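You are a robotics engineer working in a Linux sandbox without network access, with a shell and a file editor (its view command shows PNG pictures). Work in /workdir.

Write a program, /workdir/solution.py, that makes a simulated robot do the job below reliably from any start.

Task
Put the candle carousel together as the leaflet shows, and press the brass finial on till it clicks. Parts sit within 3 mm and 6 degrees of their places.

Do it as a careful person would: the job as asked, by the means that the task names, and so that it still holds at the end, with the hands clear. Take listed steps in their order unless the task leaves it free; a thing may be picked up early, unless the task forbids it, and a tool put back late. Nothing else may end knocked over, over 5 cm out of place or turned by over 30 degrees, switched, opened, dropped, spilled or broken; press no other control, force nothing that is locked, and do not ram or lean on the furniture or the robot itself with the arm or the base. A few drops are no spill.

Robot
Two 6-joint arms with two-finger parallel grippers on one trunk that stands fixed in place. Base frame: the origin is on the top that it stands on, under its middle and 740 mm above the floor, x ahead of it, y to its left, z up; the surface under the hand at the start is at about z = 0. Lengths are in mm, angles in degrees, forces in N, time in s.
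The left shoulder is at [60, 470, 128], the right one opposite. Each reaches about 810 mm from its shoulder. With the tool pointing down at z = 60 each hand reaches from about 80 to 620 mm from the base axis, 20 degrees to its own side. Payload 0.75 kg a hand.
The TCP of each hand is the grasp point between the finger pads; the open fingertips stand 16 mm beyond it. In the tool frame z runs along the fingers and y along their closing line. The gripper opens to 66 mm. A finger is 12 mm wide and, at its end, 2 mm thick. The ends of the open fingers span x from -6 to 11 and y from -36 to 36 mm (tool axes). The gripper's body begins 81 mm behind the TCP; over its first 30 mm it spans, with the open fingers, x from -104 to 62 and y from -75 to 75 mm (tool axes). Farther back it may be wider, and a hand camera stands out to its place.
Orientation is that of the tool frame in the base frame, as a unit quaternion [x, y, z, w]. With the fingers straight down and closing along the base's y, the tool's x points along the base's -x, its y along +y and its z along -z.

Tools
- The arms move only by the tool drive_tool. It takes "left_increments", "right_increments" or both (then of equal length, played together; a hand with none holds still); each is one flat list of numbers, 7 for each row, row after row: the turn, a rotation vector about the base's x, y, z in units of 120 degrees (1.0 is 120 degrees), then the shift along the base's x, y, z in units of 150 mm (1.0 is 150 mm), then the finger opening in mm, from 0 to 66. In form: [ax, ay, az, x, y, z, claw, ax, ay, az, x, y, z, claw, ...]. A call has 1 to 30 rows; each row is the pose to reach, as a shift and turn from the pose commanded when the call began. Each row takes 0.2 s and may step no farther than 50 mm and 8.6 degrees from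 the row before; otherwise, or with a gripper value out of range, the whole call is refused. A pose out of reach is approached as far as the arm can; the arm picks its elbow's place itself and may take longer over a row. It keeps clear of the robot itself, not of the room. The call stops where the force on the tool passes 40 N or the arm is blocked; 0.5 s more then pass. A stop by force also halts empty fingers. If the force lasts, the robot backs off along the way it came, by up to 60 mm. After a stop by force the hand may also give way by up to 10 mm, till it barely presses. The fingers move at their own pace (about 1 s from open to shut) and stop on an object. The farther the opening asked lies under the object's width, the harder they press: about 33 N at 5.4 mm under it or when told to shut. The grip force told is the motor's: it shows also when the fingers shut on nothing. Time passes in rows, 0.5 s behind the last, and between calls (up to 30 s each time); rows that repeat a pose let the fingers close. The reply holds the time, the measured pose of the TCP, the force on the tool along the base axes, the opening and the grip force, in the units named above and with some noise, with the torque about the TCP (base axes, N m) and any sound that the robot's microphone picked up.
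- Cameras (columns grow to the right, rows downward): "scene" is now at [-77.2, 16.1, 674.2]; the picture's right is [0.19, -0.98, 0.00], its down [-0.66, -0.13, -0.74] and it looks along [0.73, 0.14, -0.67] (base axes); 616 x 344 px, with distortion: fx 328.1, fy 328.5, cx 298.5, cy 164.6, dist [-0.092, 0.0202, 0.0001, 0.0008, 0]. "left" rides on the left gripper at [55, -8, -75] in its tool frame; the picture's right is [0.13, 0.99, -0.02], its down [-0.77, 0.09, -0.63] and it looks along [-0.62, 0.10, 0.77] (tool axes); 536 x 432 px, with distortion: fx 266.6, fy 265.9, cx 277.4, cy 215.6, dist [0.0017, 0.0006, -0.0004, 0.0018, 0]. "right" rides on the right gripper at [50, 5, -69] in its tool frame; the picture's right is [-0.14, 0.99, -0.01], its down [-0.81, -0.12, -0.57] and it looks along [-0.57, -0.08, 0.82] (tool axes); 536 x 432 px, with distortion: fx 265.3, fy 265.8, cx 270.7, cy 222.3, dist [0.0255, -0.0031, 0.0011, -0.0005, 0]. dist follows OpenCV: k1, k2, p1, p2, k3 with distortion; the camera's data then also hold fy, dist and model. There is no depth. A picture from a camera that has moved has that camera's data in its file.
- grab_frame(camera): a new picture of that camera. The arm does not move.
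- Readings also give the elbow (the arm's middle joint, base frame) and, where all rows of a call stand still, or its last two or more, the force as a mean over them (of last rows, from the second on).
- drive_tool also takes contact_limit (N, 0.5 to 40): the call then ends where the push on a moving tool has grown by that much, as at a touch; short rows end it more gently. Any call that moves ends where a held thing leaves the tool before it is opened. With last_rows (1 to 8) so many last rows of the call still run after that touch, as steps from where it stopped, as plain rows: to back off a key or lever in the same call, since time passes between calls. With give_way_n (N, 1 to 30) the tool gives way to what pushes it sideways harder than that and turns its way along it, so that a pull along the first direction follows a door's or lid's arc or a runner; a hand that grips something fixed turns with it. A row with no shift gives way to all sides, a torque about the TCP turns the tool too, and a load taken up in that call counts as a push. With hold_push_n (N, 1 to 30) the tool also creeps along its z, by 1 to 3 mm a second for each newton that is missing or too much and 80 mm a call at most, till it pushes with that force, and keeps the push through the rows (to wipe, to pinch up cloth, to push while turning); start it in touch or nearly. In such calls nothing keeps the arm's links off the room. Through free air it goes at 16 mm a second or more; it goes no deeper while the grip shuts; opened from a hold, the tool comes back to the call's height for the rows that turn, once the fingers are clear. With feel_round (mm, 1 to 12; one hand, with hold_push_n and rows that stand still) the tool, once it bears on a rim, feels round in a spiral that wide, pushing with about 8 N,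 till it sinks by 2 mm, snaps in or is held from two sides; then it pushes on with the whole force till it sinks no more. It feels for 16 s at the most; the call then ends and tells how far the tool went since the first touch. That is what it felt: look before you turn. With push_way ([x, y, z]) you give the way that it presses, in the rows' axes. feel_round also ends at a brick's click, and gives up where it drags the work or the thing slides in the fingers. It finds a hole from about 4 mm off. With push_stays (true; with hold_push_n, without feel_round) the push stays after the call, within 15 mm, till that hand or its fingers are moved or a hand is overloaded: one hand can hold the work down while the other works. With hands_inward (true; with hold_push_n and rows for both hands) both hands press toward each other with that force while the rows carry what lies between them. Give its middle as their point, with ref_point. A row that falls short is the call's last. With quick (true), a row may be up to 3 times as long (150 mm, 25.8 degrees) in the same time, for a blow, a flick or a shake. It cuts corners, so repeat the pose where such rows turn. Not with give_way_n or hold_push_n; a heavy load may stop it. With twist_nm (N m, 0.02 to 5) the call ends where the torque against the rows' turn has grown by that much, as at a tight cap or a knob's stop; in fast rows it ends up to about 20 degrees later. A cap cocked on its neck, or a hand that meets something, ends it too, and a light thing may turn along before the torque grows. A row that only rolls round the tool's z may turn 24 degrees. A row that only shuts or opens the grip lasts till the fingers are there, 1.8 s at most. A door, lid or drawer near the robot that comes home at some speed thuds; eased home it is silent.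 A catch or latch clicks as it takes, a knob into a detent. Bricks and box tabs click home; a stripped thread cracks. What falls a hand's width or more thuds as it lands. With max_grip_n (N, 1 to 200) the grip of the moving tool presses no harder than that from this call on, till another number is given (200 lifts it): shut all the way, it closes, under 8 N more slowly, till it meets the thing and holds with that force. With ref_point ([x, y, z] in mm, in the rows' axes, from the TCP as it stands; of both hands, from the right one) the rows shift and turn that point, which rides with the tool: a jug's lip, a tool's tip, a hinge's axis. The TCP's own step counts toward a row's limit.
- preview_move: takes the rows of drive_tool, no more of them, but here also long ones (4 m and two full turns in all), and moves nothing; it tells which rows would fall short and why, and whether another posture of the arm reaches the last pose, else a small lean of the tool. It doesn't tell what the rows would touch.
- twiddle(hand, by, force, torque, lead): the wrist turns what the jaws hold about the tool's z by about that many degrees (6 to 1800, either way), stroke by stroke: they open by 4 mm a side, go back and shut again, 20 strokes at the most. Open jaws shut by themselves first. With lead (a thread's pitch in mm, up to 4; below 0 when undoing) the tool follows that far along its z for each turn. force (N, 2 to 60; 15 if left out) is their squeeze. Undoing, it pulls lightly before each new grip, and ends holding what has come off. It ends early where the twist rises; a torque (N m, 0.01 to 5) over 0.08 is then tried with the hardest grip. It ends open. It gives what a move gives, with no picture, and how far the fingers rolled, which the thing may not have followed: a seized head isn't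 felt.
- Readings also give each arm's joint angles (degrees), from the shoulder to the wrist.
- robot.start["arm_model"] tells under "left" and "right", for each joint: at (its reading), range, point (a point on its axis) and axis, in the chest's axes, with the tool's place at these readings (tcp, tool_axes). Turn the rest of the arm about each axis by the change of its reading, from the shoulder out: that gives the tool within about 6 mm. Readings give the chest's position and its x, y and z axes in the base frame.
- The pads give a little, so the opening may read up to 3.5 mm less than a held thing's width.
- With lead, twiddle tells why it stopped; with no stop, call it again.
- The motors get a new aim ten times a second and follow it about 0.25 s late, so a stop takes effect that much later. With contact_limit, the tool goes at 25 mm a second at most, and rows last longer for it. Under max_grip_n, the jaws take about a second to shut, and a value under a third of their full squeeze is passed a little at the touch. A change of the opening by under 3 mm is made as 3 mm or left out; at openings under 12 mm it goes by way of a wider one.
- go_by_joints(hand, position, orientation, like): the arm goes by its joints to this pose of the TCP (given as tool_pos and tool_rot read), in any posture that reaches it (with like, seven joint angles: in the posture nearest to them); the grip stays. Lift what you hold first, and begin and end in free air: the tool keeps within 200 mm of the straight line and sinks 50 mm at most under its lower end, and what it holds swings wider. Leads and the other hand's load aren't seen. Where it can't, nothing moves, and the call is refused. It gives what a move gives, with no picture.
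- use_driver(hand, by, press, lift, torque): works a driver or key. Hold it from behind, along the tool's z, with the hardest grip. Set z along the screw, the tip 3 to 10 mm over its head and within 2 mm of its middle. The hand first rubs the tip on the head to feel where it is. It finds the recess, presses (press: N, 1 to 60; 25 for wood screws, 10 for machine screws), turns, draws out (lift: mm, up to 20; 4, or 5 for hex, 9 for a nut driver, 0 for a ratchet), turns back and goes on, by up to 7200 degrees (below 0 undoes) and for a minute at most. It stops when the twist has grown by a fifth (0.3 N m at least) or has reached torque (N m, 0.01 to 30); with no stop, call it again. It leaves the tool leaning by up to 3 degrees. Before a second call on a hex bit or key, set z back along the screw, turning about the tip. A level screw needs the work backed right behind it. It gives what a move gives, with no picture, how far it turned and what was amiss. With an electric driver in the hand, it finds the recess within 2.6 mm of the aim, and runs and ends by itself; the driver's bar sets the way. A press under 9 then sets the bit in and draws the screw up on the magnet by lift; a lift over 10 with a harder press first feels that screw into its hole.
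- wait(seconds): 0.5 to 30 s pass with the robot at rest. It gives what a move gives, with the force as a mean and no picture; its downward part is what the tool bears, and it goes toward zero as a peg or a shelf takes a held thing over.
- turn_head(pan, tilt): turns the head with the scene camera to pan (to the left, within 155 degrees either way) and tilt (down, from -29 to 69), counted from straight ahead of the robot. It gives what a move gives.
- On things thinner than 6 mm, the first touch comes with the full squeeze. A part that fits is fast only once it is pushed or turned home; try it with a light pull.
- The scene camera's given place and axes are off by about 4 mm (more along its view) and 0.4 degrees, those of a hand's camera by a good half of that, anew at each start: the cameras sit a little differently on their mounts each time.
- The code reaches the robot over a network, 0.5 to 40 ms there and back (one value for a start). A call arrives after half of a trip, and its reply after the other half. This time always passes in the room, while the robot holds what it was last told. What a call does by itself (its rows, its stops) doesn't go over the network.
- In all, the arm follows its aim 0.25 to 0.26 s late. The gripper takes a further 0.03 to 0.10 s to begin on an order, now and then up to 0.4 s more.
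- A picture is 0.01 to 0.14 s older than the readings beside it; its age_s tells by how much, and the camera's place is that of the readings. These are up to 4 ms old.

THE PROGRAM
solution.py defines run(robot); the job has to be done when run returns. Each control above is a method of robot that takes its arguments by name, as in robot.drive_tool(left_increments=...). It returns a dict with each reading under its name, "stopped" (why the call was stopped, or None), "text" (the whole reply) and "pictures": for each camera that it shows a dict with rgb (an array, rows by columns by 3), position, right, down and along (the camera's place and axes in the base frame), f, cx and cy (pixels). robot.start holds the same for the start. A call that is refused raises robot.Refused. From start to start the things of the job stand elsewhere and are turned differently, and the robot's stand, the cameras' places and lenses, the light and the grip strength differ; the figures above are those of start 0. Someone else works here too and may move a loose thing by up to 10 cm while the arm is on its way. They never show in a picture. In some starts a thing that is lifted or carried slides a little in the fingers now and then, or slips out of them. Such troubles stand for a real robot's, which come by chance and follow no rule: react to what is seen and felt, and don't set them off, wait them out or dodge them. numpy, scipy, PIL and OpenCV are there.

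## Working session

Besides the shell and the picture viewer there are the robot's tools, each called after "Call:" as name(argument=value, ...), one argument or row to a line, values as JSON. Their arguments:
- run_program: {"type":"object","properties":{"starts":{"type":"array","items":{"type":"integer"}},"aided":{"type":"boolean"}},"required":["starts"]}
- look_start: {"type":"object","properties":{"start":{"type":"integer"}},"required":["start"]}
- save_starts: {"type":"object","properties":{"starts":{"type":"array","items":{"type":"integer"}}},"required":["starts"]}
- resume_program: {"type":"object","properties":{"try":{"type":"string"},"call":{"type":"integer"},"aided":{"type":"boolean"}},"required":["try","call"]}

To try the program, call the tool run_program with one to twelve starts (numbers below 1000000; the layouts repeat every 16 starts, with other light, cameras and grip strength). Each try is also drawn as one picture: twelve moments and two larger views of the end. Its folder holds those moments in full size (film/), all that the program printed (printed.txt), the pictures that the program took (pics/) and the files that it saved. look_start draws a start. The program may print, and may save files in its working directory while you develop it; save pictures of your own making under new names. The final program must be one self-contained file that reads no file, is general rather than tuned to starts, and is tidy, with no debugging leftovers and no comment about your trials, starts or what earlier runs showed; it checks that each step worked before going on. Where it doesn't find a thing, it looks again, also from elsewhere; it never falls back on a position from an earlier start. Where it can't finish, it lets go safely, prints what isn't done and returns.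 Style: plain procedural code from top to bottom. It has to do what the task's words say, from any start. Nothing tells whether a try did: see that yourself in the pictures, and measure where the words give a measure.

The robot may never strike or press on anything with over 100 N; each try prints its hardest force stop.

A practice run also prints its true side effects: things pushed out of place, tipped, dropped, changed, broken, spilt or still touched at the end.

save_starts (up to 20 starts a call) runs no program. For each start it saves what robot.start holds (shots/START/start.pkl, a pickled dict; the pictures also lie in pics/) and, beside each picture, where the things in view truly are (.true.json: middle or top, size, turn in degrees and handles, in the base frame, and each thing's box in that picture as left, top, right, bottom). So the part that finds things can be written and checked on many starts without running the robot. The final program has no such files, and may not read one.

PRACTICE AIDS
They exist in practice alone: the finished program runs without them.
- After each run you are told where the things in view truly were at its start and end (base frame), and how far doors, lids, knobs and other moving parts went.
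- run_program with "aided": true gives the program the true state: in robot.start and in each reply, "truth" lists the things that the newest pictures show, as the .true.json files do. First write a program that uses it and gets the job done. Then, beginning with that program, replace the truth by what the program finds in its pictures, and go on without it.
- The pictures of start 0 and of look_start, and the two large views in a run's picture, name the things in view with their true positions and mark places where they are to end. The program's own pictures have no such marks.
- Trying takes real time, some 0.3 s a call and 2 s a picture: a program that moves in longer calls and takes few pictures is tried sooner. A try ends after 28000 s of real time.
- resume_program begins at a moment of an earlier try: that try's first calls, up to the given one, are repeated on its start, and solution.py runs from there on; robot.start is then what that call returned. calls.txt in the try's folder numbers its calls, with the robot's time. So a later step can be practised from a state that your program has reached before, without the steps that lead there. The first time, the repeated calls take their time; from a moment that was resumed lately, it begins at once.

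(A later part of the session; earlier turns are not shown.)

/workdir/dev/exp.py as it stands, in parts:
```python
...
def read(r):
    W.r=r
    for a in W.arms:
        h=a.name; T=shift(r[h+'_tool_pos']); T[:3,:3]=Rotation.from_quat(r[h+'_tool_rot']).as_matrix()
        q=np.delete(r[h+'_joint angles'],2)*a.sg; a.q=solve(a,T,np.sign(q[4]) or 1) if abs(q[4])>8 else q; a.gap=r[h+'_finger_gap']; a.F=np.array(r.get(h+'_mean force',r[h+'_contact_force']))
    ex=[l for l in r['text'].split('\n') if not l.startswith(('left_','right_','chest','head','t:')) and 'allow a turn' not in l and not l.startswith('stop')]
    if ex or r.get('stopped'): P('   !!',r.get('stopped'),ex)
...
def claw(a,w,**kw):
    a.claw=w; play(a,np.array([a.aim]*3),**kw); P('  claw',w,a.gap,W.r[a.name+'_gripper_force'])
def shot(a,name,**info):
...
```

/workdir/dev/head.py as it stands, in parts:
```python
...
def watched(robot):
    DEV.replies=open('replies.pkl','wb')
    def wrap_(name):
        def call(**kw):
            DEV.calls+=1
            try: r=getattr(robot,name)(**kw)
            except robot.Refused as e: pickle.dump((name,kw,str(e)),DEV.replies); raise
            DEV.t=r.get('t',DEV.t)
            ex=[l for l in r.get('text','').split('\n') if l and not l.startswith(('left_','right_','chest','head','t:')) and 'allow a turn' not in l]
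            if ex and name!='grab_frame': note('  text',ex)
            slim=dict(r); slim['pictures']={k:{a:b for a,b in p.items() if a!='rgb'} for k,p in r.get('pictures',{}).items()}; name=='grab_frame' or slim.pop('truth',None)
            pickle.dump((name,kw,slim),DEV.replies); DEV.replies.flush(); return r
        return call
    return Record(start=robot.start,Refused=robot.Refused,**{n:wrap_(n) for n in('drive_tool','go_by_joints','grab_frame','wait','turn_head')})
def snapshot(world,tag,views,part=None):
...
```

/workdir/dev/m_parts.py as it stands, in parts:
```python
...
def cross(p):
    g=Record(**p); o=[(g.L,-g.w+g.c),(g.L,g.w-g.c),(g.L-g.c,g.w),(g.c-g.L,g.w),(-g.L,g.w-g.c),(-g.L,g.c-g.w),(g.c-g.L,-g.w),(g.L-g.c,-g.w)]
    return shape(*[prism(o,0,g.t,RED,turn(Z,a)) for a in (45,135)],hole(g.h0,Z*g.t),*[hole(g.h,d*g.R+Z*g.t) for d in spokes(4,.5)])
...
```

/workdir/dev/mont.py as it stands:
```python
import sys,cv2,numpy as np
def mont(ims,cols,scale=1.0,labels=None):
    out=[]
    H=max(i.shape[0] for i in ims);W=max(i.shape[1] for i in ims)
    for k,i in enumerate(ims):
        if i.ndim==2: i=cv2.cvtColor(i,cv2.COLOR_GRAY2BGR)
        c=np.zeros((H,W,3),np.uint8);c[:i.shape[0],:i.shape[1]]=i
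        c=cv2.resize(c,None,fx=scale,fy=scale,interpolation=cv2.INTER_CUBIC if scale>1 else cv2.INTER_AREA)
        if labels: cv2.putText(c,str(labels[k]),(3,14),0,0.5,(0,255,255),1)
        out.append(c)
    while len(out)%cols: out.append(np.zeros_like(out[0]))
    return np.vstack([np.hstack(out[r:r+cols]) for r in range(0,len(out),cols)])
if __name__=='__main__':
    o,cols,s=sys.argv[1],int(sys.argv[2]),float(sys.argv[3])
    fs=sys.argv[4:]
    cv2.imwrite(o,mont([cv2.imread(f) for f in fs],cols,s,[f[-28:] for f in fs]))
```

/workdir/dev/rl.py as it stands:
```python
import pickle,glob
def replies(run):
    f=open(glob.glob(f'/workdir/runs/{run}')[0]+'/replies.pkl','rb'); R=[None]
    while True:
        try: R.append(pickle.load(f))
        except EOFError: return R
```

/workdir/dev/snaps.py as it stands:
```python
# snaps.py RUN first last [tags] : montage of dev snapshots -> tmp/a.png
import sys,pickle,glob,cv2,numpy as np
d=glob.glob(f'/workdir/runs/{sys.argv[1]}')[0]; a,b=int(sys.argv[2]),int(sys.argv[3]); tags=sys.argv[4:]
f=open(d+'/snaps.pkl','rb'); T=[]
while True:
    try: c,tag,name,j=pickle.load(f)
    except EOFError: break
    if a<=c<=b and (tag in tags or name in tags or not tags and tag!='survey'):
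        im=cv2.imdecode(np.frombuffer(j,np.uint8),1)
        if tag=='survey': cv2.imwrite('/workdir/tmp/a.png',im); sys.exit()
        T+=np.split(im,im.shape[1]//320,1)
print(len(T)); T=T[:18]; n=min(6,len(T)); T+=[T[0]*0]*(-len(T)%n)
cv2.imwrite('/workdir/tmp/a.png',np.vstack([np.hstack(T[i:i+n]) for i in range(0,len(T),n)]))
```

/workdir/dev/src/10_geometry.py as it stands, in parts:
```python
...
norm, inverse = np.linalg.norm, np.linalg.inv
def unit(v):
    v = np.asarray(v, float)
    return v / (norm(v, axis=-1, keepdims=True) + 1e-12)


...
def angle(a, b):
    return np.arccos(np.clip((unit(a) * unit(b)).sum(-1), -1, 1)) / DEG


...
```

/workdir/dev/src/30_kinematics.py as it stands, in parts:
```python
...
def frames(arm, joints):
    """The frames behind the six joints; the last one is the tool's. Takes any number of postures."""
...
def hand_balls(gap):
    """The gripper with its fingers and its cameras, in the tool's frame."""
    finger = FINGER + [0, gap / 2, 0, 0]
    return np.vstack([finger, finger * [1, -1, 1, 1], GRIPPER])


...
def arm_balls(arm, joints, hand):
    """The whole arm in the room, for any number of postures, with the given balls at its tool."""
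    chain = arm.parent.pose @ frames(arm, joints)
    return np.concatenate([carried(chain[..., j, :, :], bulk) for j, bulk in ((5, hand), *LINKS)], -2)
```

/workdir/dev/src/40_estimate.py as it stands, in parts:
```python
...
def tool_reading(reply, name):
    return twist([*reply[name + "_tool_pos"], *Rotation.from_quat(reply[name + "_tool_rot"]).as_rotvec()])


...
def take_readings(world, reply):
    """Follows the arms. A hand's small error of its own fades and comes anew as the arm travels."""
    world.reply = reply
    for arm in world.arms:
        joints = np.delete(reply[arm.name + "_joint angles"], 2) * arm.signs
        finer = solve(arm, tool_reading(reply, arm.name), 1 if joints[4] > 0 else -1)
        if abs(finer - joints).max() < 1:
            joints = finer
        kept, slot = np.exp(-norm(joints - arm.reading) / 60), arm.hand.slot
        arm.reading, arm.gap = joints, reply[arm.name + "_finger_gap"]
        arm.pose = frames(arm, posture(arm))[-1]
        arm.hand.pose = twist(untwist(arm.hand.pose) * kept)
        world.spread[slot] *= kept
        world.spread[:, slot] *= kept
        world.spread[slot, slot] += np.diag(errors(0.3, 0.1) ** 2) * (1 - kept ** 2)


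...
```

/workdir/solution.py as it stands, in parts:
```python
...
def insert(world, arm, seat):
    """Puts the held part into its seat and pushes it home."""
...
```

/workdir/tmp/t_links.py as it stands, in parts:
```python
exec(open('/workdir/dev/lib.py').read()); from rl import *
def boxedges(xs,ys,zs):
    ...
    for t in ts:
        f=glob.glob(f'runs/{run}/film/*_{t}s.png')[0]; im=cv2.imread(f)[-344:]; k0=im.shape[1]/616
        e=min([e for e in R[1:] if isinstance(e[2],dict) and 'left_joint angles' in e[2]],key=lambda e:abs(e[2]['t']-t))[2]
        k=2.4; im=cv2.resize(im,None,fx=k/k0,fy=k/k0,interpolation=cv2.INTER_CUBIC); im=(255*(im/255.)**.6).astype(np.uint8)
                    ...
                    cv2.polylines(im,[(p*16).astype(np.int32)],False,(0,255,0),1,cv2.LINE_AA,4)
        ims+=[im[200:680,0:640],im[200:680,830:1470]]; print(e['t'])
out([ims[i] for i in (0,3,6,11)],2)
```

View /workdir/tmp/a.png

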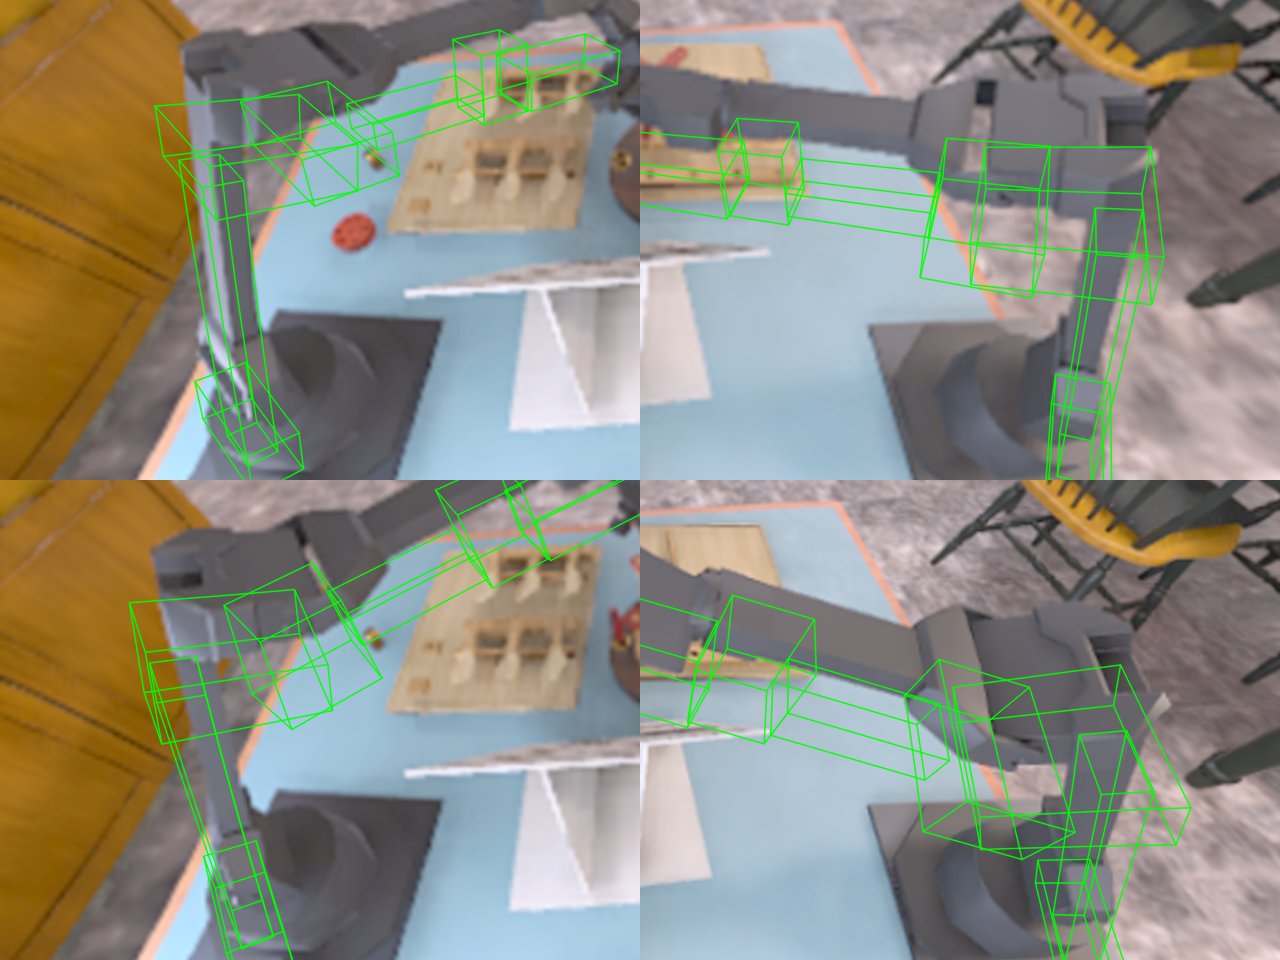

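```bash
cd /workdir; sed -i 's/im=cv2.imread(f)\[-344:\]; k0=im.shape\[1\]\/616/im=cv2.imread(f); k0=1; pic=dict(pic,f=320,fy=320,cx=319.5,cy=199.5,dist=[0]*5)/; s/im\[200:680,0:640\],im\[200:680,830:1470\]/im[260:740,0:640],im[260:740,860:1500]/' tmp/t_links.py;  python3 tmp/t_links.py >/dev/null
```

```text
(no output)
```

View /workdir/tmp/a.png

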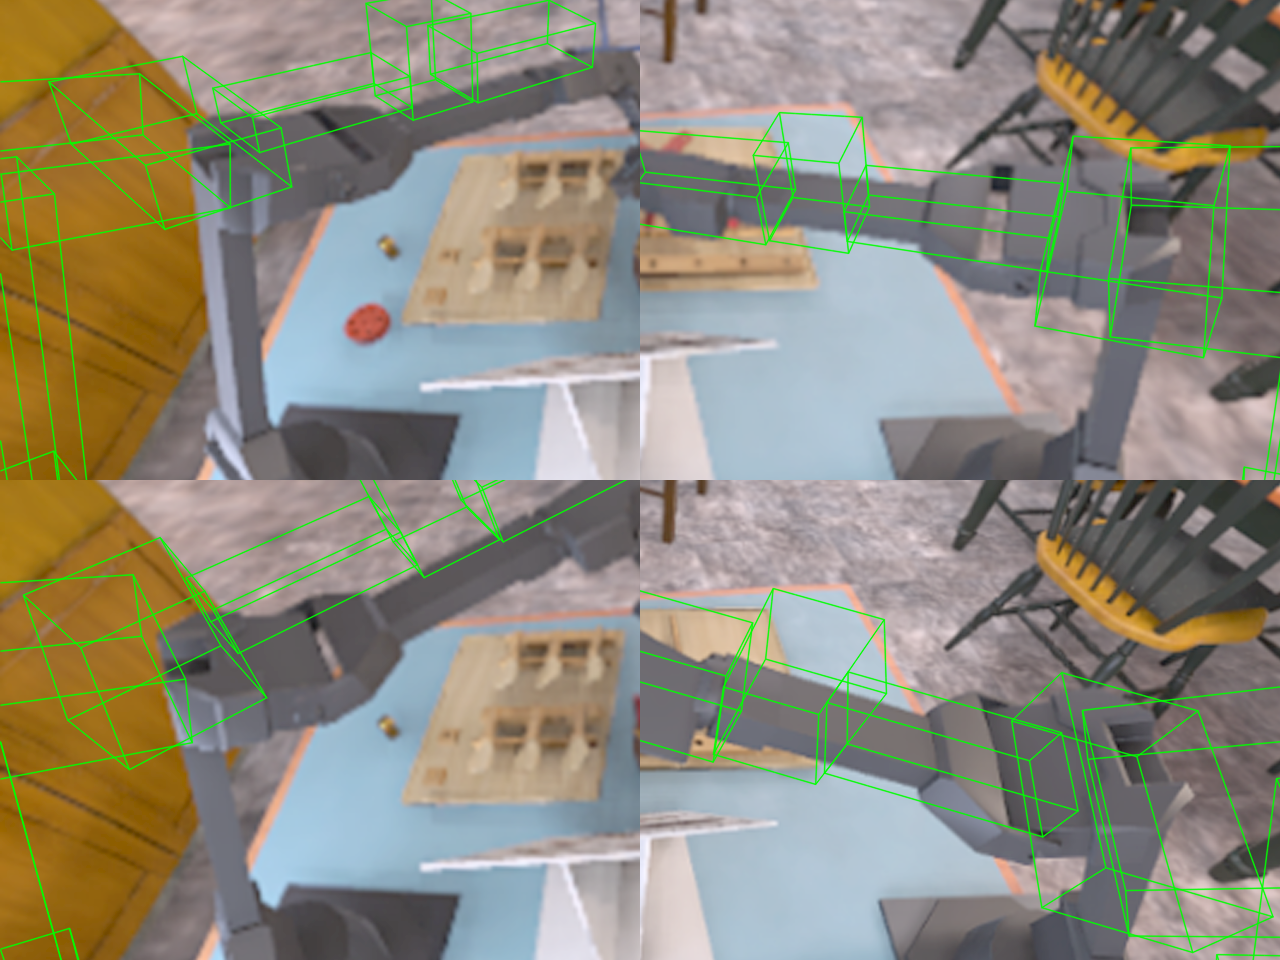

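```bash
cd /workdir; cat > tmp/t_ref.py <<'E'
exec(open('/workdir/dev/lib.py').read()); from rl import *
SG={'left':np.array((-1,1,1,-1,1,-1)),'right':np.ones(6)}
rows=[]
for d in sorted(glob.glob('runs/01[67]_start*')):
    R=replies(d[5:]); last=None
    for i,e in enumerate(R):
        if not e: continue
        if e[0]=='go_by_joints':
            h=e[1]['hand']; a=Record(name=h); q0=np.delete(last[h+'_joint angles'],2)*SG[h]; q1=np.delete(e[1]['like'],2)*SG[h]
            T=frames(a,np.linspace(q0,q1,40))[:,-1]; P=T[:,:3,3]; u=unit(P[-1]-P[0]); dev=norm(np.cross(P-P[0],u),axis=1).max(); sink=min(P[0,2],P[-1,2])-P[:,2].min()
            up=T[:,:3,:3]@(T[0,:3,:3].T@Z); tip=angle(up,Z)
            o='left' if h=='right' else 'right'; dist=norm(P-last[o+'_tool_pos'],axis=1).min()
            bad=isinstance(e[2],str); rows.append((bad,dev,sink,tip.max(),tip[-1],dist,last[h+'_gripper_force']>5,abs(q1-q0).max()))
            if bad: print(d[9:],i,h,q0.round(),q1.round(),'dev %d sink %d tip %d %d other %d'%(dev,sink,tip.max(),tip[-1],dist),'grip',last[h+'_gripper_force'])
        if isinstance(e[2],dict) and 'left_joint angles' in e[2]: last=e[2]
rows=np.array(rows,float); ok=rows[rows[:,0]==0]
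for ld in (0,1):
    o=ok[ok[:,6]==ld]; print(ld,len(o),np.percentile(o[:,1:],[50,95,100],axis=0),np.sort(o[:,3]-o[:,4])[-5:])
E
python3 tmp/t_ref.py
```

```text
start0 218 right [  39.   11.   71.   -5.   95. -128.] [ 54.  49.  29. -14.  61.  24.] dev 27 sink 0 tip 49 49 other 157 grip 24.6
start1 734 left [-44.  20.  30.   2.  92. -95.] [-43.  51.  28.   2.  71.  -4.] dev 19 sink 0 tip 47 47 other 126 grip 25.6
start1 774 left [ -45.   -2.   52.   41.   54. -135.] [ -46.   -1.   50.  -72.   54. -135.] dev 72 sink 29 tip 78 78 other 443 grip 25.1
start1 789 left [  10.   50.   58.  -73.   94. -122.] [ -0. -29. 108.  -0.  82.  -0.] dev 43 sink 0 tip 92 88 other 362 grip 25.4
start1 790 left [  10.   50.   58.  -73.   94. -122.] [ -0. -29. 108.  -0.  82.  -0.] dev 43 sink 0 tip 92 88 other 362 grip 25.4
start1 793 left [  10.   50.   58.  -73.   94. -122.] [ -0. -29. 108.  -0.  82.  -0.] dev 43 sink 0 tip 92 88 other 876 grip 25.3
start1 794 left [  10.   50.   58.  -73.   94. -122.] [ -0. -29. 108.  -0.  82.  -0.] dev 43 sink 0 tip 92 88 other 876 grip 25.3
start1 795 left [  10.   50.   58.  -73.   94. -122.] [ -0. -29. 108.  -0.  82.  -0.] dev 43 sink 0 tip 92 88 other 876 grip 25.3
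start1 796 left [  10.   50.   58.  -73.   94. -122.] [ -0. -29. 108.  -0.  82.  -0.] dev 43 sink 0 tip 92 88 other 876 grip 25.3
start1 797 left [  10.   50.   58.  -73.   94. -122.] [ -0. -29. 108.  -0.  82.  -0.] dev 43 sink 0 tip 92 88 other 876 grip 25.3
start1 798 left [  10.   50.   58.  -73.   94. -122.] [ -0. -29. 108.  -0.  82.  -0.] dev 43 sink 0 tip 92 88 other 876 grip 25.3
start1 799 left [  10.   50.   58.  -73.   94. -122.] [ -0. -29. 108.  -0.  82.  -0.] dev 43 sink 0 tip 92 88 other 876 grip 25.3
start1 800 left [  10.   50.   58.  -73.   94. -122.] [ -0. -29. 108.  -0.  82.  -0.] dev 43 sink 0 tip 92 88 other 876 grip 25.3
start1 801 left [  10.   50.   58.  -73.   94. -122.] [ -0. -29. 108.  -0.  82.  -0.] dev 43 sink 0 tip 92 88 other 876 grip 25.3
start1 802 left [  10.   50.   58.  -73.   94. -122.] [ -0. -29. 108.  -0.  82.  -0.] dev 43 sink 0 tip 92 88 other 876 grip 25.3
start1 803 left [  10.   50.   58.  -73.   94. -122.] [ -0. -29. 108.  -0.  82.  -0.] dev 43 sink 0 tip 92 88 other 876 grip 25.3
start15 276 left [ 57.  24. 111. -46.  91. 156.] [-63.  15.  88.  32.  86. -48.] dev 67 sink 9 tip 83 44 other 316 grip 21.5
start15 295 left [-16. -12. 140. -45.  13. 103.] [-16.   0. 143. -15. -21.  11.] dev 9 sink 0 tip 38 38 other 437 grip 21.0
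start15 296 left [-16. -12. 140. -45.  13. 103.] [ -1. -30. 107.   4.  81.   1.] dev 37 sink 0 tip 28 28 other 431 grip 21.0
start15 298 left [-16. -12. 140. -45.  13. 103.] [ -1. -30. 107.   4.  81.   1.] dev 37 sink 0 tip 28 28 other 827 grip 21.0
start15 299 left [-16. -12. 140. -45.  13. 103.] [ -1. -30. 107.   4.  81.   1.] dev 37 sink 0 tip 28 28 other 827 grip 21.0
start15 300 left [-16. -12. 140. -45.  13. 103.] [ -1. -30. 107.   4.  81.   1.] dev 37 sink 0 tip 28 28 other 827 grip 21.0
start15 301 left [-16. -12. 140. -45.  13. 103.] [ -1. -30. 107.   4.  81.   1.] dev 37 sink 0 tip 28 28 other 827 grip 21.0
start15 302 left [-16. -12. 140. -45.  13. 103.] [ -1. -30. 107.   4.  81.   1.] dev 37 sink 0 tip 28 28 other 827 grip 21.0
start15 303 left [-16. -12. 140. -45.  13. 103.] [ -1. -30. 107.   4.  81.   1.] dev 37 sink 0 tip 28 28 other 827 grip 21.0
start15 304 left [-16. -12. 140. -45.  13. 103.] [ -1. -30. 107.   4.  81.   1.] dev 37 sink 0 tip 28 28 other 827 grip 21.0
start15 305 left [-16. -12. 140. -45.  13. 103.] [ -1. -30. 107.   4.  81.   1.] dev 37 sink 0 tip 28 28 other 827 grip 21.0
start3 158 left [ -40.   18.   54.  -38.   99. -139.] [-40.  43.  52. -38.  62.  68.] dev 15 sink 0 tip 81 77 other 152 grip 23.8
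start3 529 right [  26.   18.   30.   10.   82. -140.] [52. 24. 30. -4. 82.  8.] dev 11 sink 0 tip 85 85 other 359 grip 23.5
start5 135 left [-30.  -6. 125. -11. -28.   1.] [-68.  45.  59.  64.  41. -82.] dev 22 sink 0 tip 31 26 other 122 grip 22.6
start5 193 left [-28.   8. 131.  24. -20. -19.] [-39.  -0.  79.   3.  42. -20.] dev 47 sink 0 tip 13 13 other 345 grip 22.1
start5 194 left [-28.   8. 131.  24. -20. -19.] [ -0. -30. 107.   1.  80.  -1.] dev 86 sink 0 tip 37 37 other 391 grip 22.1
start5 196 left [-28.   8. 131.  24. -20. -19.] [ -0. -30. 107.   1.  80.  -1.] dev 86 sink 0 tip 37 37 other 745 grip 21.8
start5 197 left [-28.   8. 131.  24. -20. -19.] [ -0. -30. 107.   1.  80.  -1.] dev 86 sink 0 tip 37 37 other 745 grip 21.8
start5 198 left [-28.   8. 131.  24. -20. -19.] [ -0. -30. 107.   1.  80.  -1.] dev 86 sink 0 tip 37 37 other 745 grip 21.8
start5 199 left [-28.   8. 131.  24. -20. -19.] [ -0. -30. 107.   1.  80.  -1.] dev 86 sink 0 tip 37 37 other 745 grip 21.8
start5 200 left [-28.   8. 131.  24. -20. -19.] [ -0. -30. 107.   1.  80.  -1.] dev 86 sink 0 tip 37 37 other 745 grip 21.8
start5 201 left [-28.   8. 131.  24. -20. -19.] [ -0. -30. 107.   1.  80.  -1.] dev 86 sink 0 tip 37 37 other 745 grip 21.8
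start5 202 left [-28.   8. 131.  24. -20. -19.] [ -0. -30. 107.   1.  80.  -1.] dev 86 sink 0 tip 37 37 other 745 grip 21.8
start5 203 left [-28.   8. 131.  24. -20. -19.] [ -0. -30. 107.   1.  80.  -1.] dev 86 sink 0 tip 37 37 other 745 grip 21.8
start5 204 left [-28.   8. 131.  24. -20. -19.] [ -0. -30. 107.   1.  80.  -1.] dev 86 sink 0 tip 37 37 other 745 grip 21.8
start5 205 left [-28.   8. 131.  24. -20. -19.] [ -0. -30. 107.   1.  80.  -1.] dev 86 sink 0 tip 37 37 other 745 grip 21.8
start5 206 left [-28.   8. 131.  24. -20. -19.] [ -0. -30. 107.   1.  80.  -1.] dev 86 sink 0 tip 37 37 other 745 grip 21.8
start9 181 left [-62.  41.  54.  -1.  46.  -3.] [-58.  25.  43. -15.  51. 112.] dev 13 sink 0 tip 75 75 other 186 grip 26.5
start9 658 left [-39.  10.  55.  -2.  78. 142.] [-49.  25.  57.  -3.  90.  -7.] dev 8 sink 0 tip 47 45 other 148 grip 26.1
0 746 [[  18.37    0.     22.12   21.97  484.74    0.     53.32]
 [  88.75    2.36   71.69   70.85  941.3     0.    132.39]
 [ 191.47   58.1   138.35  138.35 1066.21    0.    263.54]] [12.19 15.32 15.45 15.88 20.3 ]
1 276 [[ 19.81   0.    26.91  26.71 293.15   1.    49.8 ]
 [ 79.17   1.18  65.29  65.29 779.67   1.   143.22]
 [164.64  37.38 102.58 102.58 951.29   1.   231.21]] [ 8.75 10.67 15.38 19.75 20.89]
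```

```bash
cd /workdir; cat > tmp/t_ref.py <<'E'
exec(open('/workdir/dev/lib.py').read()); from rl import *
SG={'left':np.array((-1,1,1,-1,1,-1)),'right':np.ones(6)}
rows=[];seen=set()
for d in sorted(glob.glob('runs/01[67]_start*')):
    R=replies(d[5:]); last=None
    for i,e in enumerate(R):
        if not e: continue
        if e[0]=='go_by_joints' and last[e[1]['hand']+'_gripper_force']>5:
            h=e[1]['hand']; a=Record(name=h,parent=Record(pose=np.eye(4))); q0=np.delete(last[h+'_joint angles'],2)*SG[h]; q1=np.delete(e[1]['like'],2)*SG[h]
            Q=np.linspace(q0,q1,30); T=frames(a,Q)[:,-1]; P=T[:,:3,3]
            o='left' if h=='right' else 'right'; ob=arm_balls(Record(name=o,parent=a.parent),np.delete(last[o+'_joint angles'],2)*SG[o],hand_balls(last[o+'_finger_gap']))
            dist=(norm(P[:,None]-ob[:,:3],axis=2)-ob[:,3]).min(1)
            mb=arm_balls(a,Q,hand_balls(20)); dd=(norm(mb[:,:,None,:3]-ob[:,:3],axis=3)-ob[:,3]-mb[:,:,None,3]).min((1,2))
            bad=isinstance(e[2],str)
            if bad and tuple(q0.round()) in seen: continue
            seen.add(tuple(q0.round())); rows.append((bad,int(d.split('start')[1]),i,P[0,2],P[-1,2],dist[0],dist.min(),dist[-1],dd.min(),(mb[...,2]-mb[...,3]).min(),last[h+'_finger_gap']))
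        if isinstance(e[2],dict) and 'left_joint angles' in e[2]: last=e[2]
rows=np.array(rows,float).round().astype(int); ok=rows[rows[:,0]==0]
print('bad start call z0 z1 tcp-other(0,min,end) arm-arm lowest gap'); print(rows[rows[:,0]==1])
for c in (3,6,8): print('ok by',c); print(ok[np.argsort(ok[:,c])[:6]])
E
python3 tmp/t_ref.py; grep -B12 -m1 "^#193 TROUBLE" runs/017_start5/log.txt | cut -c1-220;  grep -B8 -m1 "^#789 TROUBLE" runs/017_start1/log.txt | cut -c1-220
```

```text
bad start call z0 z1 tcp-other(0,min,end) arm-arm lowest gap
[[  1   0 218 252 203 415 115 115  95 115  14]
 [  1   1 734 420 152 309 102 102  84 113  13]
 [  1   1 774 606 663 344 257 343 238 143  13]
 [  1   1 789 133 287 391 341 387 321  78  13]
 [  1  15 276  72 165 734 278 278 169  40  19]
 [  1  15 295 103  78 417 417 465 323  60  19]
 [  1   3 158 331 132 305 123 123 106 114  26]
 [  1   3 529 469 411 431 259 259 239 134  13]
 [  1   5 135 278 128 345 102 103  90 110  26]
 [  1   5 193  94 385 376 304 308 285  78  21]
 [  1   9 181 132 395  93  91 183  67 113  16]
 [  1   9 658 384 223 264 122 122 110 133  52]]
ok by 3
[[  0   9 992  41 139 552 475 475 351  28  20]
 [  0   3 779  49 332 598 588 589 524  31  55]
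 [  0   9 657  50 392 577 268 268 250  33  52]
 [  0   9 598  57 292 682 682 868 578  39  20]
 [  0   3 733  61 227 438 412 412 296  44  22]
 [  0   9 141  67 185 530 530 534 397  49  21]]
ok by 6
[[  0   0  63 155 160 221  73  73  59 127   8]
 [  0   3 106 186 161 300  78  78  58 137   9]
 [  0   9 994 289 257 369  80  80  64 133  20]
 [  0   3 781 260 230  85  83  94  49 120  55]
 [  0   0 101 246 152 362  85  85  75 128   8]
 [  0  15  58 285 143 397  86  86  67 125   8]]
ok by 8
[[  0  15  71 205 144 348  87  87  45 126   8]
 [  0   3 781 260 230  85  83  94  49 120  55]
 [  0   1 102 200 150 328  97  97  53 125  10]
 [  0   3 106 186 161 300  78  78  58 137   9]
 [  0   0  63 155 160 221  73  73  59 127   8]
 [  0   9 994 289 257 369  80  80  64 133  20]]
#185 track tree True 0.69 144 [ 0.24 -0.12  0.48 -0.22  0.03 -0.67]
#186 glide left [ 5. -3. -7.] err [-0.73  0.09  0.57] F [-3.2, 2.6, 2.8]
#186 line_up 0 [ 0.73 -0.06 -0.58]
#187 gap 21.10 26.35
#188 glide left [ 0.  0. 22.] err [ 0.09 -0.79 -0.04] F [-1.2, 0.0, -5.5]
#189 glide left [-0.  0. 21.] err [-0.3  -0.07  0.27] F [-1.0, 1.1, -5.4]
#189 === step 8 t 252.80 real 464 cpu 81 size 101.33 seated 2 unknown []
#190 track tree True 0.72 151 [-0.8   0.24  0.43  0.37  1.68 -0.5 ]
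#190 PLACE tree spindle [522. -80.  25.] 3.03 [-41.  56.  49. -62.  41.  77.] 14.73 32.00
#191 swing right [ 20.  29.  77.  54.  51. -91.] err [-0.1  -0.21  0.16 -0.05  0.11 -0.46]
#192 track base True 0.72 180 [ 0.    1.08 -0.   -0.   -0.    0.05]
#192 track spindle True 0.88 157 [ 0.2  -0.37  0.04  0.09 -0.2  -0.31]
#193 TROUBLE the left arm refused a move: it found no way there; nothing moved
#788 still hub 0.60 145
#788 still vane 0.61 266
#788 still vane 0.69 307
#788 still vane 0.70 194
#788 still vane 0.59 353
#788 still vane 0.59 380
#788 still finial 0.57 39
#788 find vane [621. 342.  25.] 0.26 0.68 253 0.66
#789 TROUBLE the left arm refused a move: it found no way there; nothing moved
```

```bash
cd /workdir
sed -n 190,196p runs/017_start5/calls.txt; cat dev/src/10_* dev/src/30_* > solution.py; cat >> solution.py <<'E'
def run(robot):
    np.set_printoptions(precision=1,suppress=True)
    a=Record(name='left'); sg=np.array((-1,1,1,-1,1,-1)); r=robot.wait(seconds=.5)
    J=lambda r: np.delete(r['left_joint angles'],2)*sg
    def go(q):
        T=frames(a,q)[-1]
        try: return robot.go_by_joints(hand='left',position=T[:3,3].tolist(),orientation=Rotation.from_matrix(T[:3,:3]).as_quat().tolist(),like=np.insert(q*sg,2,0).tolist())
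        except robot.Refused as e: return None
    def drv(q0,q1,n):
        S=frames(a,q0)[-1]; T=frames(a,np.linspace(q0,q1,n+1)[1:])[:,-1]
        rows=np.c_[Rotation.from_matrix(T[:,:3,:3]@S[:3,:3].T).as_rotvec(degrees=True)/120,(T[:,:3,3]-S[:3,3])/150,np.zeros(n)]
        r=robot.drive_tool(left_increments=rows.ravel().tolist()); print('drv',q1,J(r)-q1,r['stopped'],r['t']); return r
    q0=J(r)-[0,1.5,1,0,0,0]; q1=np.array([-39,0,79,3,42,-20.]); done=0
    for k in range(4):
        for f in (1,.7,.5,.35,.25,.15,.08,.03,0):
            g=done+(1-done)*f; r=go(q0+(q1-q0)*g)
            if r: print('ok',done,g,r['t']); done=g; break
        if done==1: break
    q=q0+(q1-q0)*done
    if done<1: drv(q,q1,20); q=q1
    for g in ([-39,0,79,40,-40,10],[-30,0,79,-50,30,-60],[-30,0,79,20,-15,60],[-30,0,79,0,60,0]):
        g=np.array(g,float); drv(q,g,30); q=g
E
```

```text
190 254.2 s go_by_joints
191 254.2 s grab_frame
192 256.4 s go_by_joints
```

Call:
resume_program(
  try="017_start5",
  call=191,
)

```text
start 5: the program ran to its end; ended at 284 s after 8 calls; force stops 0; side effects: carousel fir is still touched; picture: runs/018_start5/film.png
truly, at the start (base frame, mm): carousel base middle [416.0, -99.0, 18.0], turned 84.0 degrees; turned pillar middle [326.0, -457.0, 70.0], turned 86.0 degrees; little candle middle [392.0, -462.0, 40.0], turned 86.0 degrees; turned pillar middle [331.0, -397.0, 70.0], turned 86.0 degrees; little candle middle [396.0, -401.0, 40.0], turned 86.0 degrees; turned pillar middle [335.0, -336.0, 70.0], turned 86.0 degrees; little candle middle [400.0, -341.0, 40.0], turned 86.0 degrees; turned pillar middle [339.0, -276.0, 70.0], turned 48.0 degrees; little candle middle [385.0, -274.0, 40.0], turned -90.0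 degrees; spindle turntable middle [519.0, -449.0, 81.0], turned 86.0 degrees; top cross middle [529.0, -318.0, 18.0], turned 86.0 degrees; little fir tree middle [471.0, 231.0, 39.0], turned -5.0 degrees; toadstool middle [447.0, 354.0, 23.0], turned -176.0 degrees; vane hub middle [574.0, 353.0, 4.0], turned -64.0 degrees; carousel vane middle [419.0, 66.0, 25.0], turned 173.0 degrees; carousel vane middle [426.0, 128.0, 25.0], turned 174.0 degrees
truly, at the end (base frame, mm): carousel base middle [490.0, -103.0, 18.0], turned 83.0 degrees; turned pillar middle [326.0, -457.0, 70.0], turned 86.0 degrees; little candle middle [392.0, -462.0, 40.0], turned 86.0 degrees; turned pillar middle [331.0, -397.0, 70.0], turned 86.0 degrees; little candle middle [396.0, -401.0, 40.0], turned 86.0 degrees; turned pillar middle [335.0, -336.0, 70.0], turned 86.0 degrees; little candle middle [400.0, -341.0, 40.0], turned 86.0 degrees; turned pillar middle [339.0, -276.0, 70.0], turned 48.0 degrees; little candle middle [385.0, -274.0, 40.0], turned -90.0 degrees; spindle turntable middle [491.0, -103.0, 99.0], turned 36.0 degrees; top cross middle [529.0, -318.0, 18.0], turned 86.0 degrees; little fir tree middle [488.0, 225.0, 302.0], turned 2.0 degrees; toadstool middle [466.0, -122.0, 51.0], turned 172.0 degrees; vane hub middle [574.0, 353.0, 4.0], turned -64.0 degrees; carousel vane middle [419.0, 66.0, 25.0], turned 173.0 degrees; carousel vane middle [426.0, 128.0, 25.0], turned 174.0 degrees
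ok 0 0.7 256.7
ok 0.7 1.0 257.7
drv [-39.   0.  79.  40. -40.  10.] [ 0.   2.   0.5 -0.2  0.2  0. ] None 264.2
drv [-30.   0.  79. -50.  30. -60.] [-0.2  1.9  0.6  0.5 -0.4  0.3] None 270.8
drv [-30.   0.  79.  20. -15.  60.] [-0.1  1.9  0.5  0.   0.6 -0.1] None 277.2
drv [-30.   0.  79.   0.  60.   0.] [ 0.1  1.9  0.5 -0.2 -0.4  0.7] None 283.8
```

```bash
cd /workdir
cat > dev/st.py <<'E'
# st.py RUN : one line per delivery
import sys,re,glob
for d in sorted(glob.glob(f'/workdir/runs/{sys.argv[1]}')):
    print('--',d.split('/')[-1]); cur=''
    for l in open(d+'/log.txt'):
        w=l.split(); 
        if len(w)<2: continue
        v=[[float(x) for x in m.replace(',',' ').split()] for m in re.findall(r'\[([-\d\. ,e]+)\]',l)]
        if w[1] in('PICK','TURN','TROUBLE') or w[1]=='PLACE' and '>' in cur:
            if cur: print(cur)
            cur=''
        if w[1]=='PICK': cur=f'{w[0]} {w[2]} {w[3][0]} t{float(w[w.index("tilt")+1]):.0f}'
        if w[1] in('TURN','TROUBLE'): cur=l.strip()[:70]
        if w[1]=='PLACE': cur+=f' >{w[3]}({v[0][0]:.0f},{v[0][1]:.0f})'
        if w[1]=='line_up' and '>' in cur: cur+=f' L{w[2]}'
        if w[1]=='enter': cur+=f' e{v[1][2]:.1f}'
        if w[1]=='entered': cur+=f' E{v[0][2]:.1f}'
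        if w[1]=='sunk': cur+=f' s{v[0][2]:.1f}'
        if w[1]=='PLACED': cur+=' OK' if w[3]=='True' else ' no'
    print(cur)
E
python3 dev/st.py '017_start[0139]'
```

```text
-- 017_start0
#86 spindle r t36 >base(448,34) L5 e-0.9 e-3.8 E-4.0 s-0.1 OK
#122 toadstool l t18 >spindle(469,53) L13 e-6.7 E-6.8 s-1.2 OK
#166 tree l t24 >spindle(427,14) L0 e-1.2 e-5.8 E-5.9 s-0.0 OK
#201 pillar r t42 >base(501,65)
#218 TROUBLE the right arm refused a move: it found no way there; noth >base(501,65) L13 e-5.5 E-5.4 s-0.2 OK
#266 pillar r t36 >base(416,86) L11 e-1.0 e-1.0 L13 e-2.4 e-5.3 E-5.3 s0.2 OK
#329 pillar r t36 >base(480,-20) L7 e-2.7 e-5.2 E-5.3 s-0.2 OK
#370 pillar r t30 >base(395,1) L7 e-4.9 E-4.8 s0.4 OK
#411 candle r t54 >base(468,111) L2 e-1.5 e-5.1 E-5.1 s3.2 s-0.2 no
#449 candle r t42 >base(370,53) L12 e-3.7 E-3.8 s4.8 s3.3 s0.1 OK
#495 candle l t48 >base(468,111) L13 e-3.8 E-3.8 s0.7 OK
#540 candle r t42 >base(526,14) L5 e5.3 e3.6 L13 e4.9 e4.3 L9 e4.3 e4.0 L0 e5.0 e5.0 L4 e4.6 e4.2 L13 e3.7 e2.8
#646 TROUBLE the candle did not go into its seat >base(526,14) L13 e5.1 e5.3 L13 e4.3 e4.6 L13 e3.9 e0.7 L13 e0.7 e-0.0 L7 e-5.5 E-5.7 s5.9 s3.9 s2.5
#771 TROUBLE the candle is not where it was put
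#783 candle r t42 >base(523,13) L13 e1.8 e1.2 L13 e-10.2 E-10.3 s0.1 OK
#852 TROUBLE no grip reaches the candle
#863 TROUBLE no grip reaches the candle
#874 TROUBLE no grip reaches the candle
#888 TROUBLE no grip reaches the candle
-- 017_start1
#73 spindle r t36 >base(459,32) L4 e-3.2 E-3.5 s0.6 OK
#120 toadstool l t30 >spindle(483,55) L13 e-2.7 e-4.9 E-4.6 s0.3 OK
#167 tree l t30 >spindle(436,12) L6 e-4.3 E-4.4 s0.1 OK
#204 pillar l t48 >base(515,75) L11 e-2.6 e-5.5 E-5.7 s-0.0 OK
#245 pillar r t36 >base(417,90) L8 e-3.4 E-3.6 s0.7 OK
#286 pillar r t36 >base(500,-24) L3 e-4.4 E-4.3 s0.7 OK
#319 pillar r t30 >base(402,-8) L2 e-2.8 e-5.7 E-5.7 s0.7 s0.6 OK
#355 candle r t24 >base(371,47) L3 e-0.1 e-3.8 E-3.9 s3.4 s0.9 s1.0 OK
#395 candle l t24 >base(474,122) L10 e-2.6 e-2.8 L5 e-2.6 e-3.9 E-3.8 s0.8 s0.5 OK
#452 candle r t24 >base(370,47) L13 e-0.6 e-1.0 L13 e-2.7 e-3.3 E-3.4 s2.7 s2.7 s0.9 OK
#520 candle r t18 >base(445,-57) L13 e-2.1 e-3.6 E-3.6 s3.3 s3.1 s1.5 OK
#569 candle l t30 >base(370,47) L13 e-2.5 e-4.0 E-3.8 s3.8 s3.4 s1.1 OK
#617 candle l t30 >base(548,19) L3 e-5.0 E-5.0 s0.8 s0.7 no
#652 candle r t24 >base(369,48) L8 e-4.0 E-3.8 s2.0 s0.6 OK
#692 candle r t41 >table(342,150) no
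#713 candle l t30 >base(548,19)
#734 TROUBLE the left arm refused a move: it found no way there; nothi
#774 TROUBLE the left arm refused a move: it found no way there; nothi
#789 TROUBLE the left arm refused a move: it found no way there; nothi
#794 TROUBLE the left arm refused a move: it found no way there; nothi
#797 TROUBLE the left arm refused a move: it found no way there; nothi
#800 TROUBLE the left arm refused a move: it found no way there; nothi
#803 TROUBLE the left arm refused a move: it found no way there; nothi
-- 017_start3
#91 spindle r t36 >base(442,-64) L13 e-5.2 E-5.2 s0.4 OK
#135 toadstool l t42 >spindle(467,-46)
#158 TROUBLE the left arm refused a move: it found no way there; nothi >spindle(468,-46) L12 e-1.6 e-6.3 E-6.1 s0.2 OK
#238 tree l t42 >spindle(417,-82) L13 e-0.9 e-1.2 L11 e-3.1 E-3.4 s-0.1 OK
#301 pillar r t24 >base(501,-30) L4 e-5.2 E-5.1 s-0.0 OK
#335 pillar r t36 >base(408,-5) L10 e-4.6 E-4.7 s0.2 OK
#380 pillar r t30 >base(476,-124) L13 e-4.9 E-4.7 s0.3 OK
#429 pillar r t0 >base(383,-98) L13 e-2.7 e-5.6 E-5.7 s0.2 OK
#478 candle r t42 >base(527,-87) L2 e-3.9 E-4.0 s3.4 s2.8 s1.1 OK
#513 candle r t18 >base(466,21)
#529 TROUBLE the right arm refused a move: it found no way there; noth >base(466,21) L7 e-0.1 e-0.2 L1 e-0.9 e-0.8 L4 e0.0 e0.1 L2 e-1.4 e-2.9 L13 e-2.4 e-3.3 E-3.3 s2.0 s0.5 OK
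#612 candle r t18 >base(357,-41) L13 e-2.5 e-2.5 L13 e-1.8 e-4.4 E-4.2 s1.6 s0.2 OK
#679 candle r t18 >base(419,-149) L3 e-2.4 e-3.5 E-3.5 s2.8 s2.6 s1.5 OK
#718 cross r t12 >base(443,-64) L4 e-6.7 E-6.9 L6 e-3.8 E-3.6 s0.1 OK
#766 hub l t36 >spindle(442,-63) L13 e-0.8 e-0.4 L13 e-0.6 e-0.4 L3 e-0.5 e-0.6 L13 e-6.7 E-6.9 s0.5 OK
#856 vane l t30 >hub(434,-48) L3 e-7.5 E-7.4 s0.1 OK
#892 TURN -49.20 right 7.22
#902 TROUBLE the base is not where it was
#913 vane l t24 >hub(432,-49) L12 e-9.2 E-9.1 s0.6 OK
#960 TURN -62.13 right 7.15
#972 TROUBLE the base is not where it was
#982 vane l t24 >hub(431,-49) L7 e-8.4 E-8.2 s2.3 s-1.2 OK
#1025 TURN -63.83 right 7.19
#1033 TROUBLE the base is not where it was
#1073 vane l t30 >hub(432,-50)
#1087 TROUBLE the base is not where it was >hub(432,-50) L4 e-7.2 E-7.0 s0.3 OK
#1152 TURN 54.84 right 7.13
#1161 TROUBLE the base is not where it was
-- 017_start9
#43 spindle r t36 >base(386,96) L13 e-3.5 E-3.4 s0.2 OK
#88 toadstool l t24 >spindle(364,77) L4 e-5.6 E-5.8 s-0.2 OK
#126 tree l t24 >spindle(409,116) L6 e-2.4 e-5.9 E-6.0 s-0.5 OK
#164 pillar l t36 >base(429,146)
#181 TROUBLE the left arm refused a move: it found no way there; nothi >base(429,145) L7 e-4.5 E-4.3 s-0.2 OK
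#220 pillar r t42 >base(338,140) L12 e-4.8 E-4.7 s0.0 OK
#265 pillar r t36 >base(435,54) L7 e-3.8 E-4.0 s-0.1 OK
#303 pillar r t36 >base(343,47) L13 e-1.1 e-4.7 E-4.5 s0.5 OK
#351 candle l t42 >base(381,181)
#364 TROUBLE the other hand finds no place to watch from >base(381,181) L11 e-2.1 e-3.7 E-3.6 s0.7 OK
#406 candle l t54 >base(471,102)
#421 TROUBLE the other hand finds no place to watch from >base(470,102) L2 e-2.9 e-2.9 L1 e-3.5 E-3.0 s4.1 s0.3 OK
#462 candle r t36 >base(302,91) L11 e-0.9 e-2.8 L12 e-1.7 e-3.0 E-3.1 s4.0 s2.7 s1.5 OK
#528 candle r t18 >base(392,12) L5 e-2.3 e-2.7 L1 e-0.8 e-2.8 L2 e-2.5 e-3.2 E-3.3 s1.4 s0.7 OK
#583 cross r t30 >base(386,97)
#596 TROUBLE the base is not where it was >base(386,96) L3 e-4.7 E-4.7 L2 e-5.3 E-5.2 s0.8 s-0.7 OK
#642 hub l t6 >spindle(386,96)
#658 TROUBLE the left arm refused a move: it found no way there; nothi >spindle(386,95) L13 e-0.8 e-0.8 L7 e-6.5 E-6.5 s0.4 OK
#714 vane l t0 >hub(368,99) L5 e-4.8 E-4.5 s0.1 OK
#751 vane l t0 >hub(379,112) L8 e-3.3 E-3.1 s-0.2 OK
#788 TURN 76.16 left 6.91
#796 vane l t0 >hub(393,112) L13 e-2.8 e-4.8 E-4.8 s-4.1 OK
#841 vane l t0 >hub(376,110) L6 e-4.2 E-4.3 s-0.6 OK
#879 TURN 125.23 left 6.91
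#888 vane l t6 >hub(376,110) L3 e-6.0 E-5.4 s-0.7 OK
#920 TURN 64.77 left 6.91
#928 vane l t6 >hub(376,109) L5 e-2.1 e-2.2 L6 e-2.0 e-5.4 E-5.1 s-1.9 OK
#977 finial l t48 >spindle(385,95) L2 e-5.0 E-5.0 s2.1 s1.9 s1.8 s0.4 s-7.2 OK
```

```bash
cd /workdir; L=runs/017_start0/log.txt; awk -F'[# ]' '$2>=440 && $2<=449' $L | cut -c1-150; echo; awk -F'[# ]' '$2>=540 && $2<=572' $L | grep -v "swing" | cut -c1-150; python3 dev/snaps.py 017_start0 549 600 work
```

```text
#440 enter [0. 0. 0.] [-0.76  0.77 -5.12] F [-4.6, -9.1, 1.9]
#442 track base True 0.79 199 [ 0.03 -0.35  0.    0.    0.    0.  ]
#442 track spindle True 0.80 114 [-0.26 -0.33  0.   -0.01 -0.13 -0.03]
#442 track candle True 0.83 35 [-1.26  0.97  0.06  0.76  0.86  0.19]
#442 entered [-2.11  1.75 -5.11] 1.34
#443 glide right [-0.  0. -8.] err [1.1  0.44 4.67] F [2.0, 2.2, 4.5]
#443 sunk [-2.84  0.09  3.2 ] F [2.0, 2.2, 4.5]
#444 sunk [-2.43  1.88 -0.22] F [-1.3, -2.3, 4.1]
#447 glide right [-43. -20.  94.] err [ 0.92  0.97 -0.62] F [4.8, 9.3, -0.6]
#449 track base True 0.82 239 [-0.02 -0.39 -0.01 -0.    0.   -0.04]
#449 track spindle True 0.64 291 [ 0.05 -0.22 -0.01  0.    0.63  5.85]
#449 track candle True 0.79 50 [-0.65  0.8  -0.65  0.51  0.15  0.23]
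#449 settle candle [ 2.03 -3.67 -0.78] 1.47 0.00
#449 PLACED candle False
#449 === step 18 t 566.90 real 929 cpu 123 size 92.81 seated 7 unknown []
#449 PICK candle right [ 438. -288.    6.] -31.09 [  11.   33.   83.   32.   92. -133.] tilt 42.00 [ 0.    0.   51.97] 39.09 13.21 31.88

#540 track base True 0.76 415 [ 0.18 -0.03  0.01 -0.   -0.    0.15]
#540 track spindle True 0.74 394 [ 0.06 -0.06 -0.01  0.06  0.03  1.56]
#540 track candle True 0.78 117 [-0.09  0.63  0.13  0.73 -0.33 -0.12]
#540 settle candle [-0.39 -1.47  0.61] 1.59 -0.00
#540 track candle True 0.78 117 [-0.04  0.12  0.26  0.12 -0.31 -0.34]
#540 PLACED candle True
#540 === step 22 t 673.30 real 1098 cpu 137 size 92.81 seated 9 unknown []
#540 PICK candle right [ 434. -233.    6.] -30.99 [  18.   36.   77.   33.   93. -130.] tilt 42.00 [-0.    0.   51.97] 39.09 13.28 31.99
#545 track candle True 0.83 67 [-0.95  1.23 -0.58  0.3  -0.9  -1.37]
#546 glide right [-29.  23. -11.] err [-0.22  0.35  1.35] F [8.9, 1.9, -0.9]
#547 track candle True 0.80 70 [-0.2  -0.33  0.28  0.02  0.83  1.11]
#548 glide right [-4.  3. -5.] err [0.91 1.37 1.39] F [8.3, 2.8, -1.4]
#552 line_up 4 [ 0.6   0.   -0.61]
#553 gap 11.60 13.09
#554 glide right [ 0.  0. 22.] err [-1.25 -0.11  0.37] F [-1.3, -0.5, -3.6]
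#555 glide right [ 0.  0. 28.] err [-0.12  0.    0.36] F [-0.3, 0.6, -3.7]
#555 === step 23 t 696.10 real 1123 cpu 140 size 92.81 seated 9 unknown []
#556 track candle True 0.84 81 [ 1.21  0.01  0.17 -0.39 -0.59 -0.18]
#556 PLACE candle base [526.  14.  22.] 2.36 [46. 41. 65. -1. 31.  0.] 4.39 32.00
#558 track base True 0.80 110 [ 0.63 -0.43 -0.   -0.    0.    0.08]
#558 track spindle True 0.74 30 [-0.15 -0.44 -0.01 -0.01 -0.01 -0.34]
#563 track base True 0.79 154 [-0.48  0.2   0.03 -0.    0.   -0.19]
#563 track spindle True 0.84 24 [-0.03  0.29 -0.01 -0.29 -0.14  0.6 ]
#563 track candle True 0.72 120 [ 0.39 -0.    0.44  0.56  0.81  0.16]
#564 glide right [ -1.   2. -14.] err [-0.29 -0.24  0.73] F [8.7, 9.1, 0.3]
#565 glide right [ 0.  0. -8.] err [0.28 0.48 1.12] F [1.5, 2.1, 2.5]
#567 track base True 0.75 127 [-0.12 -0.04  0.   -0.    0.    0.08]
#567 track spindle True 0.90 41 [-0.54  0.26  0.01  0.08  0.14 -0.  ]
#567 track candle True 0.66 75 [-0.51 -0.14 -0.27 -0.18  0.5   0.  ]
#572 line_up 5 [ 0.06 -0.29 -1.31]
8
```

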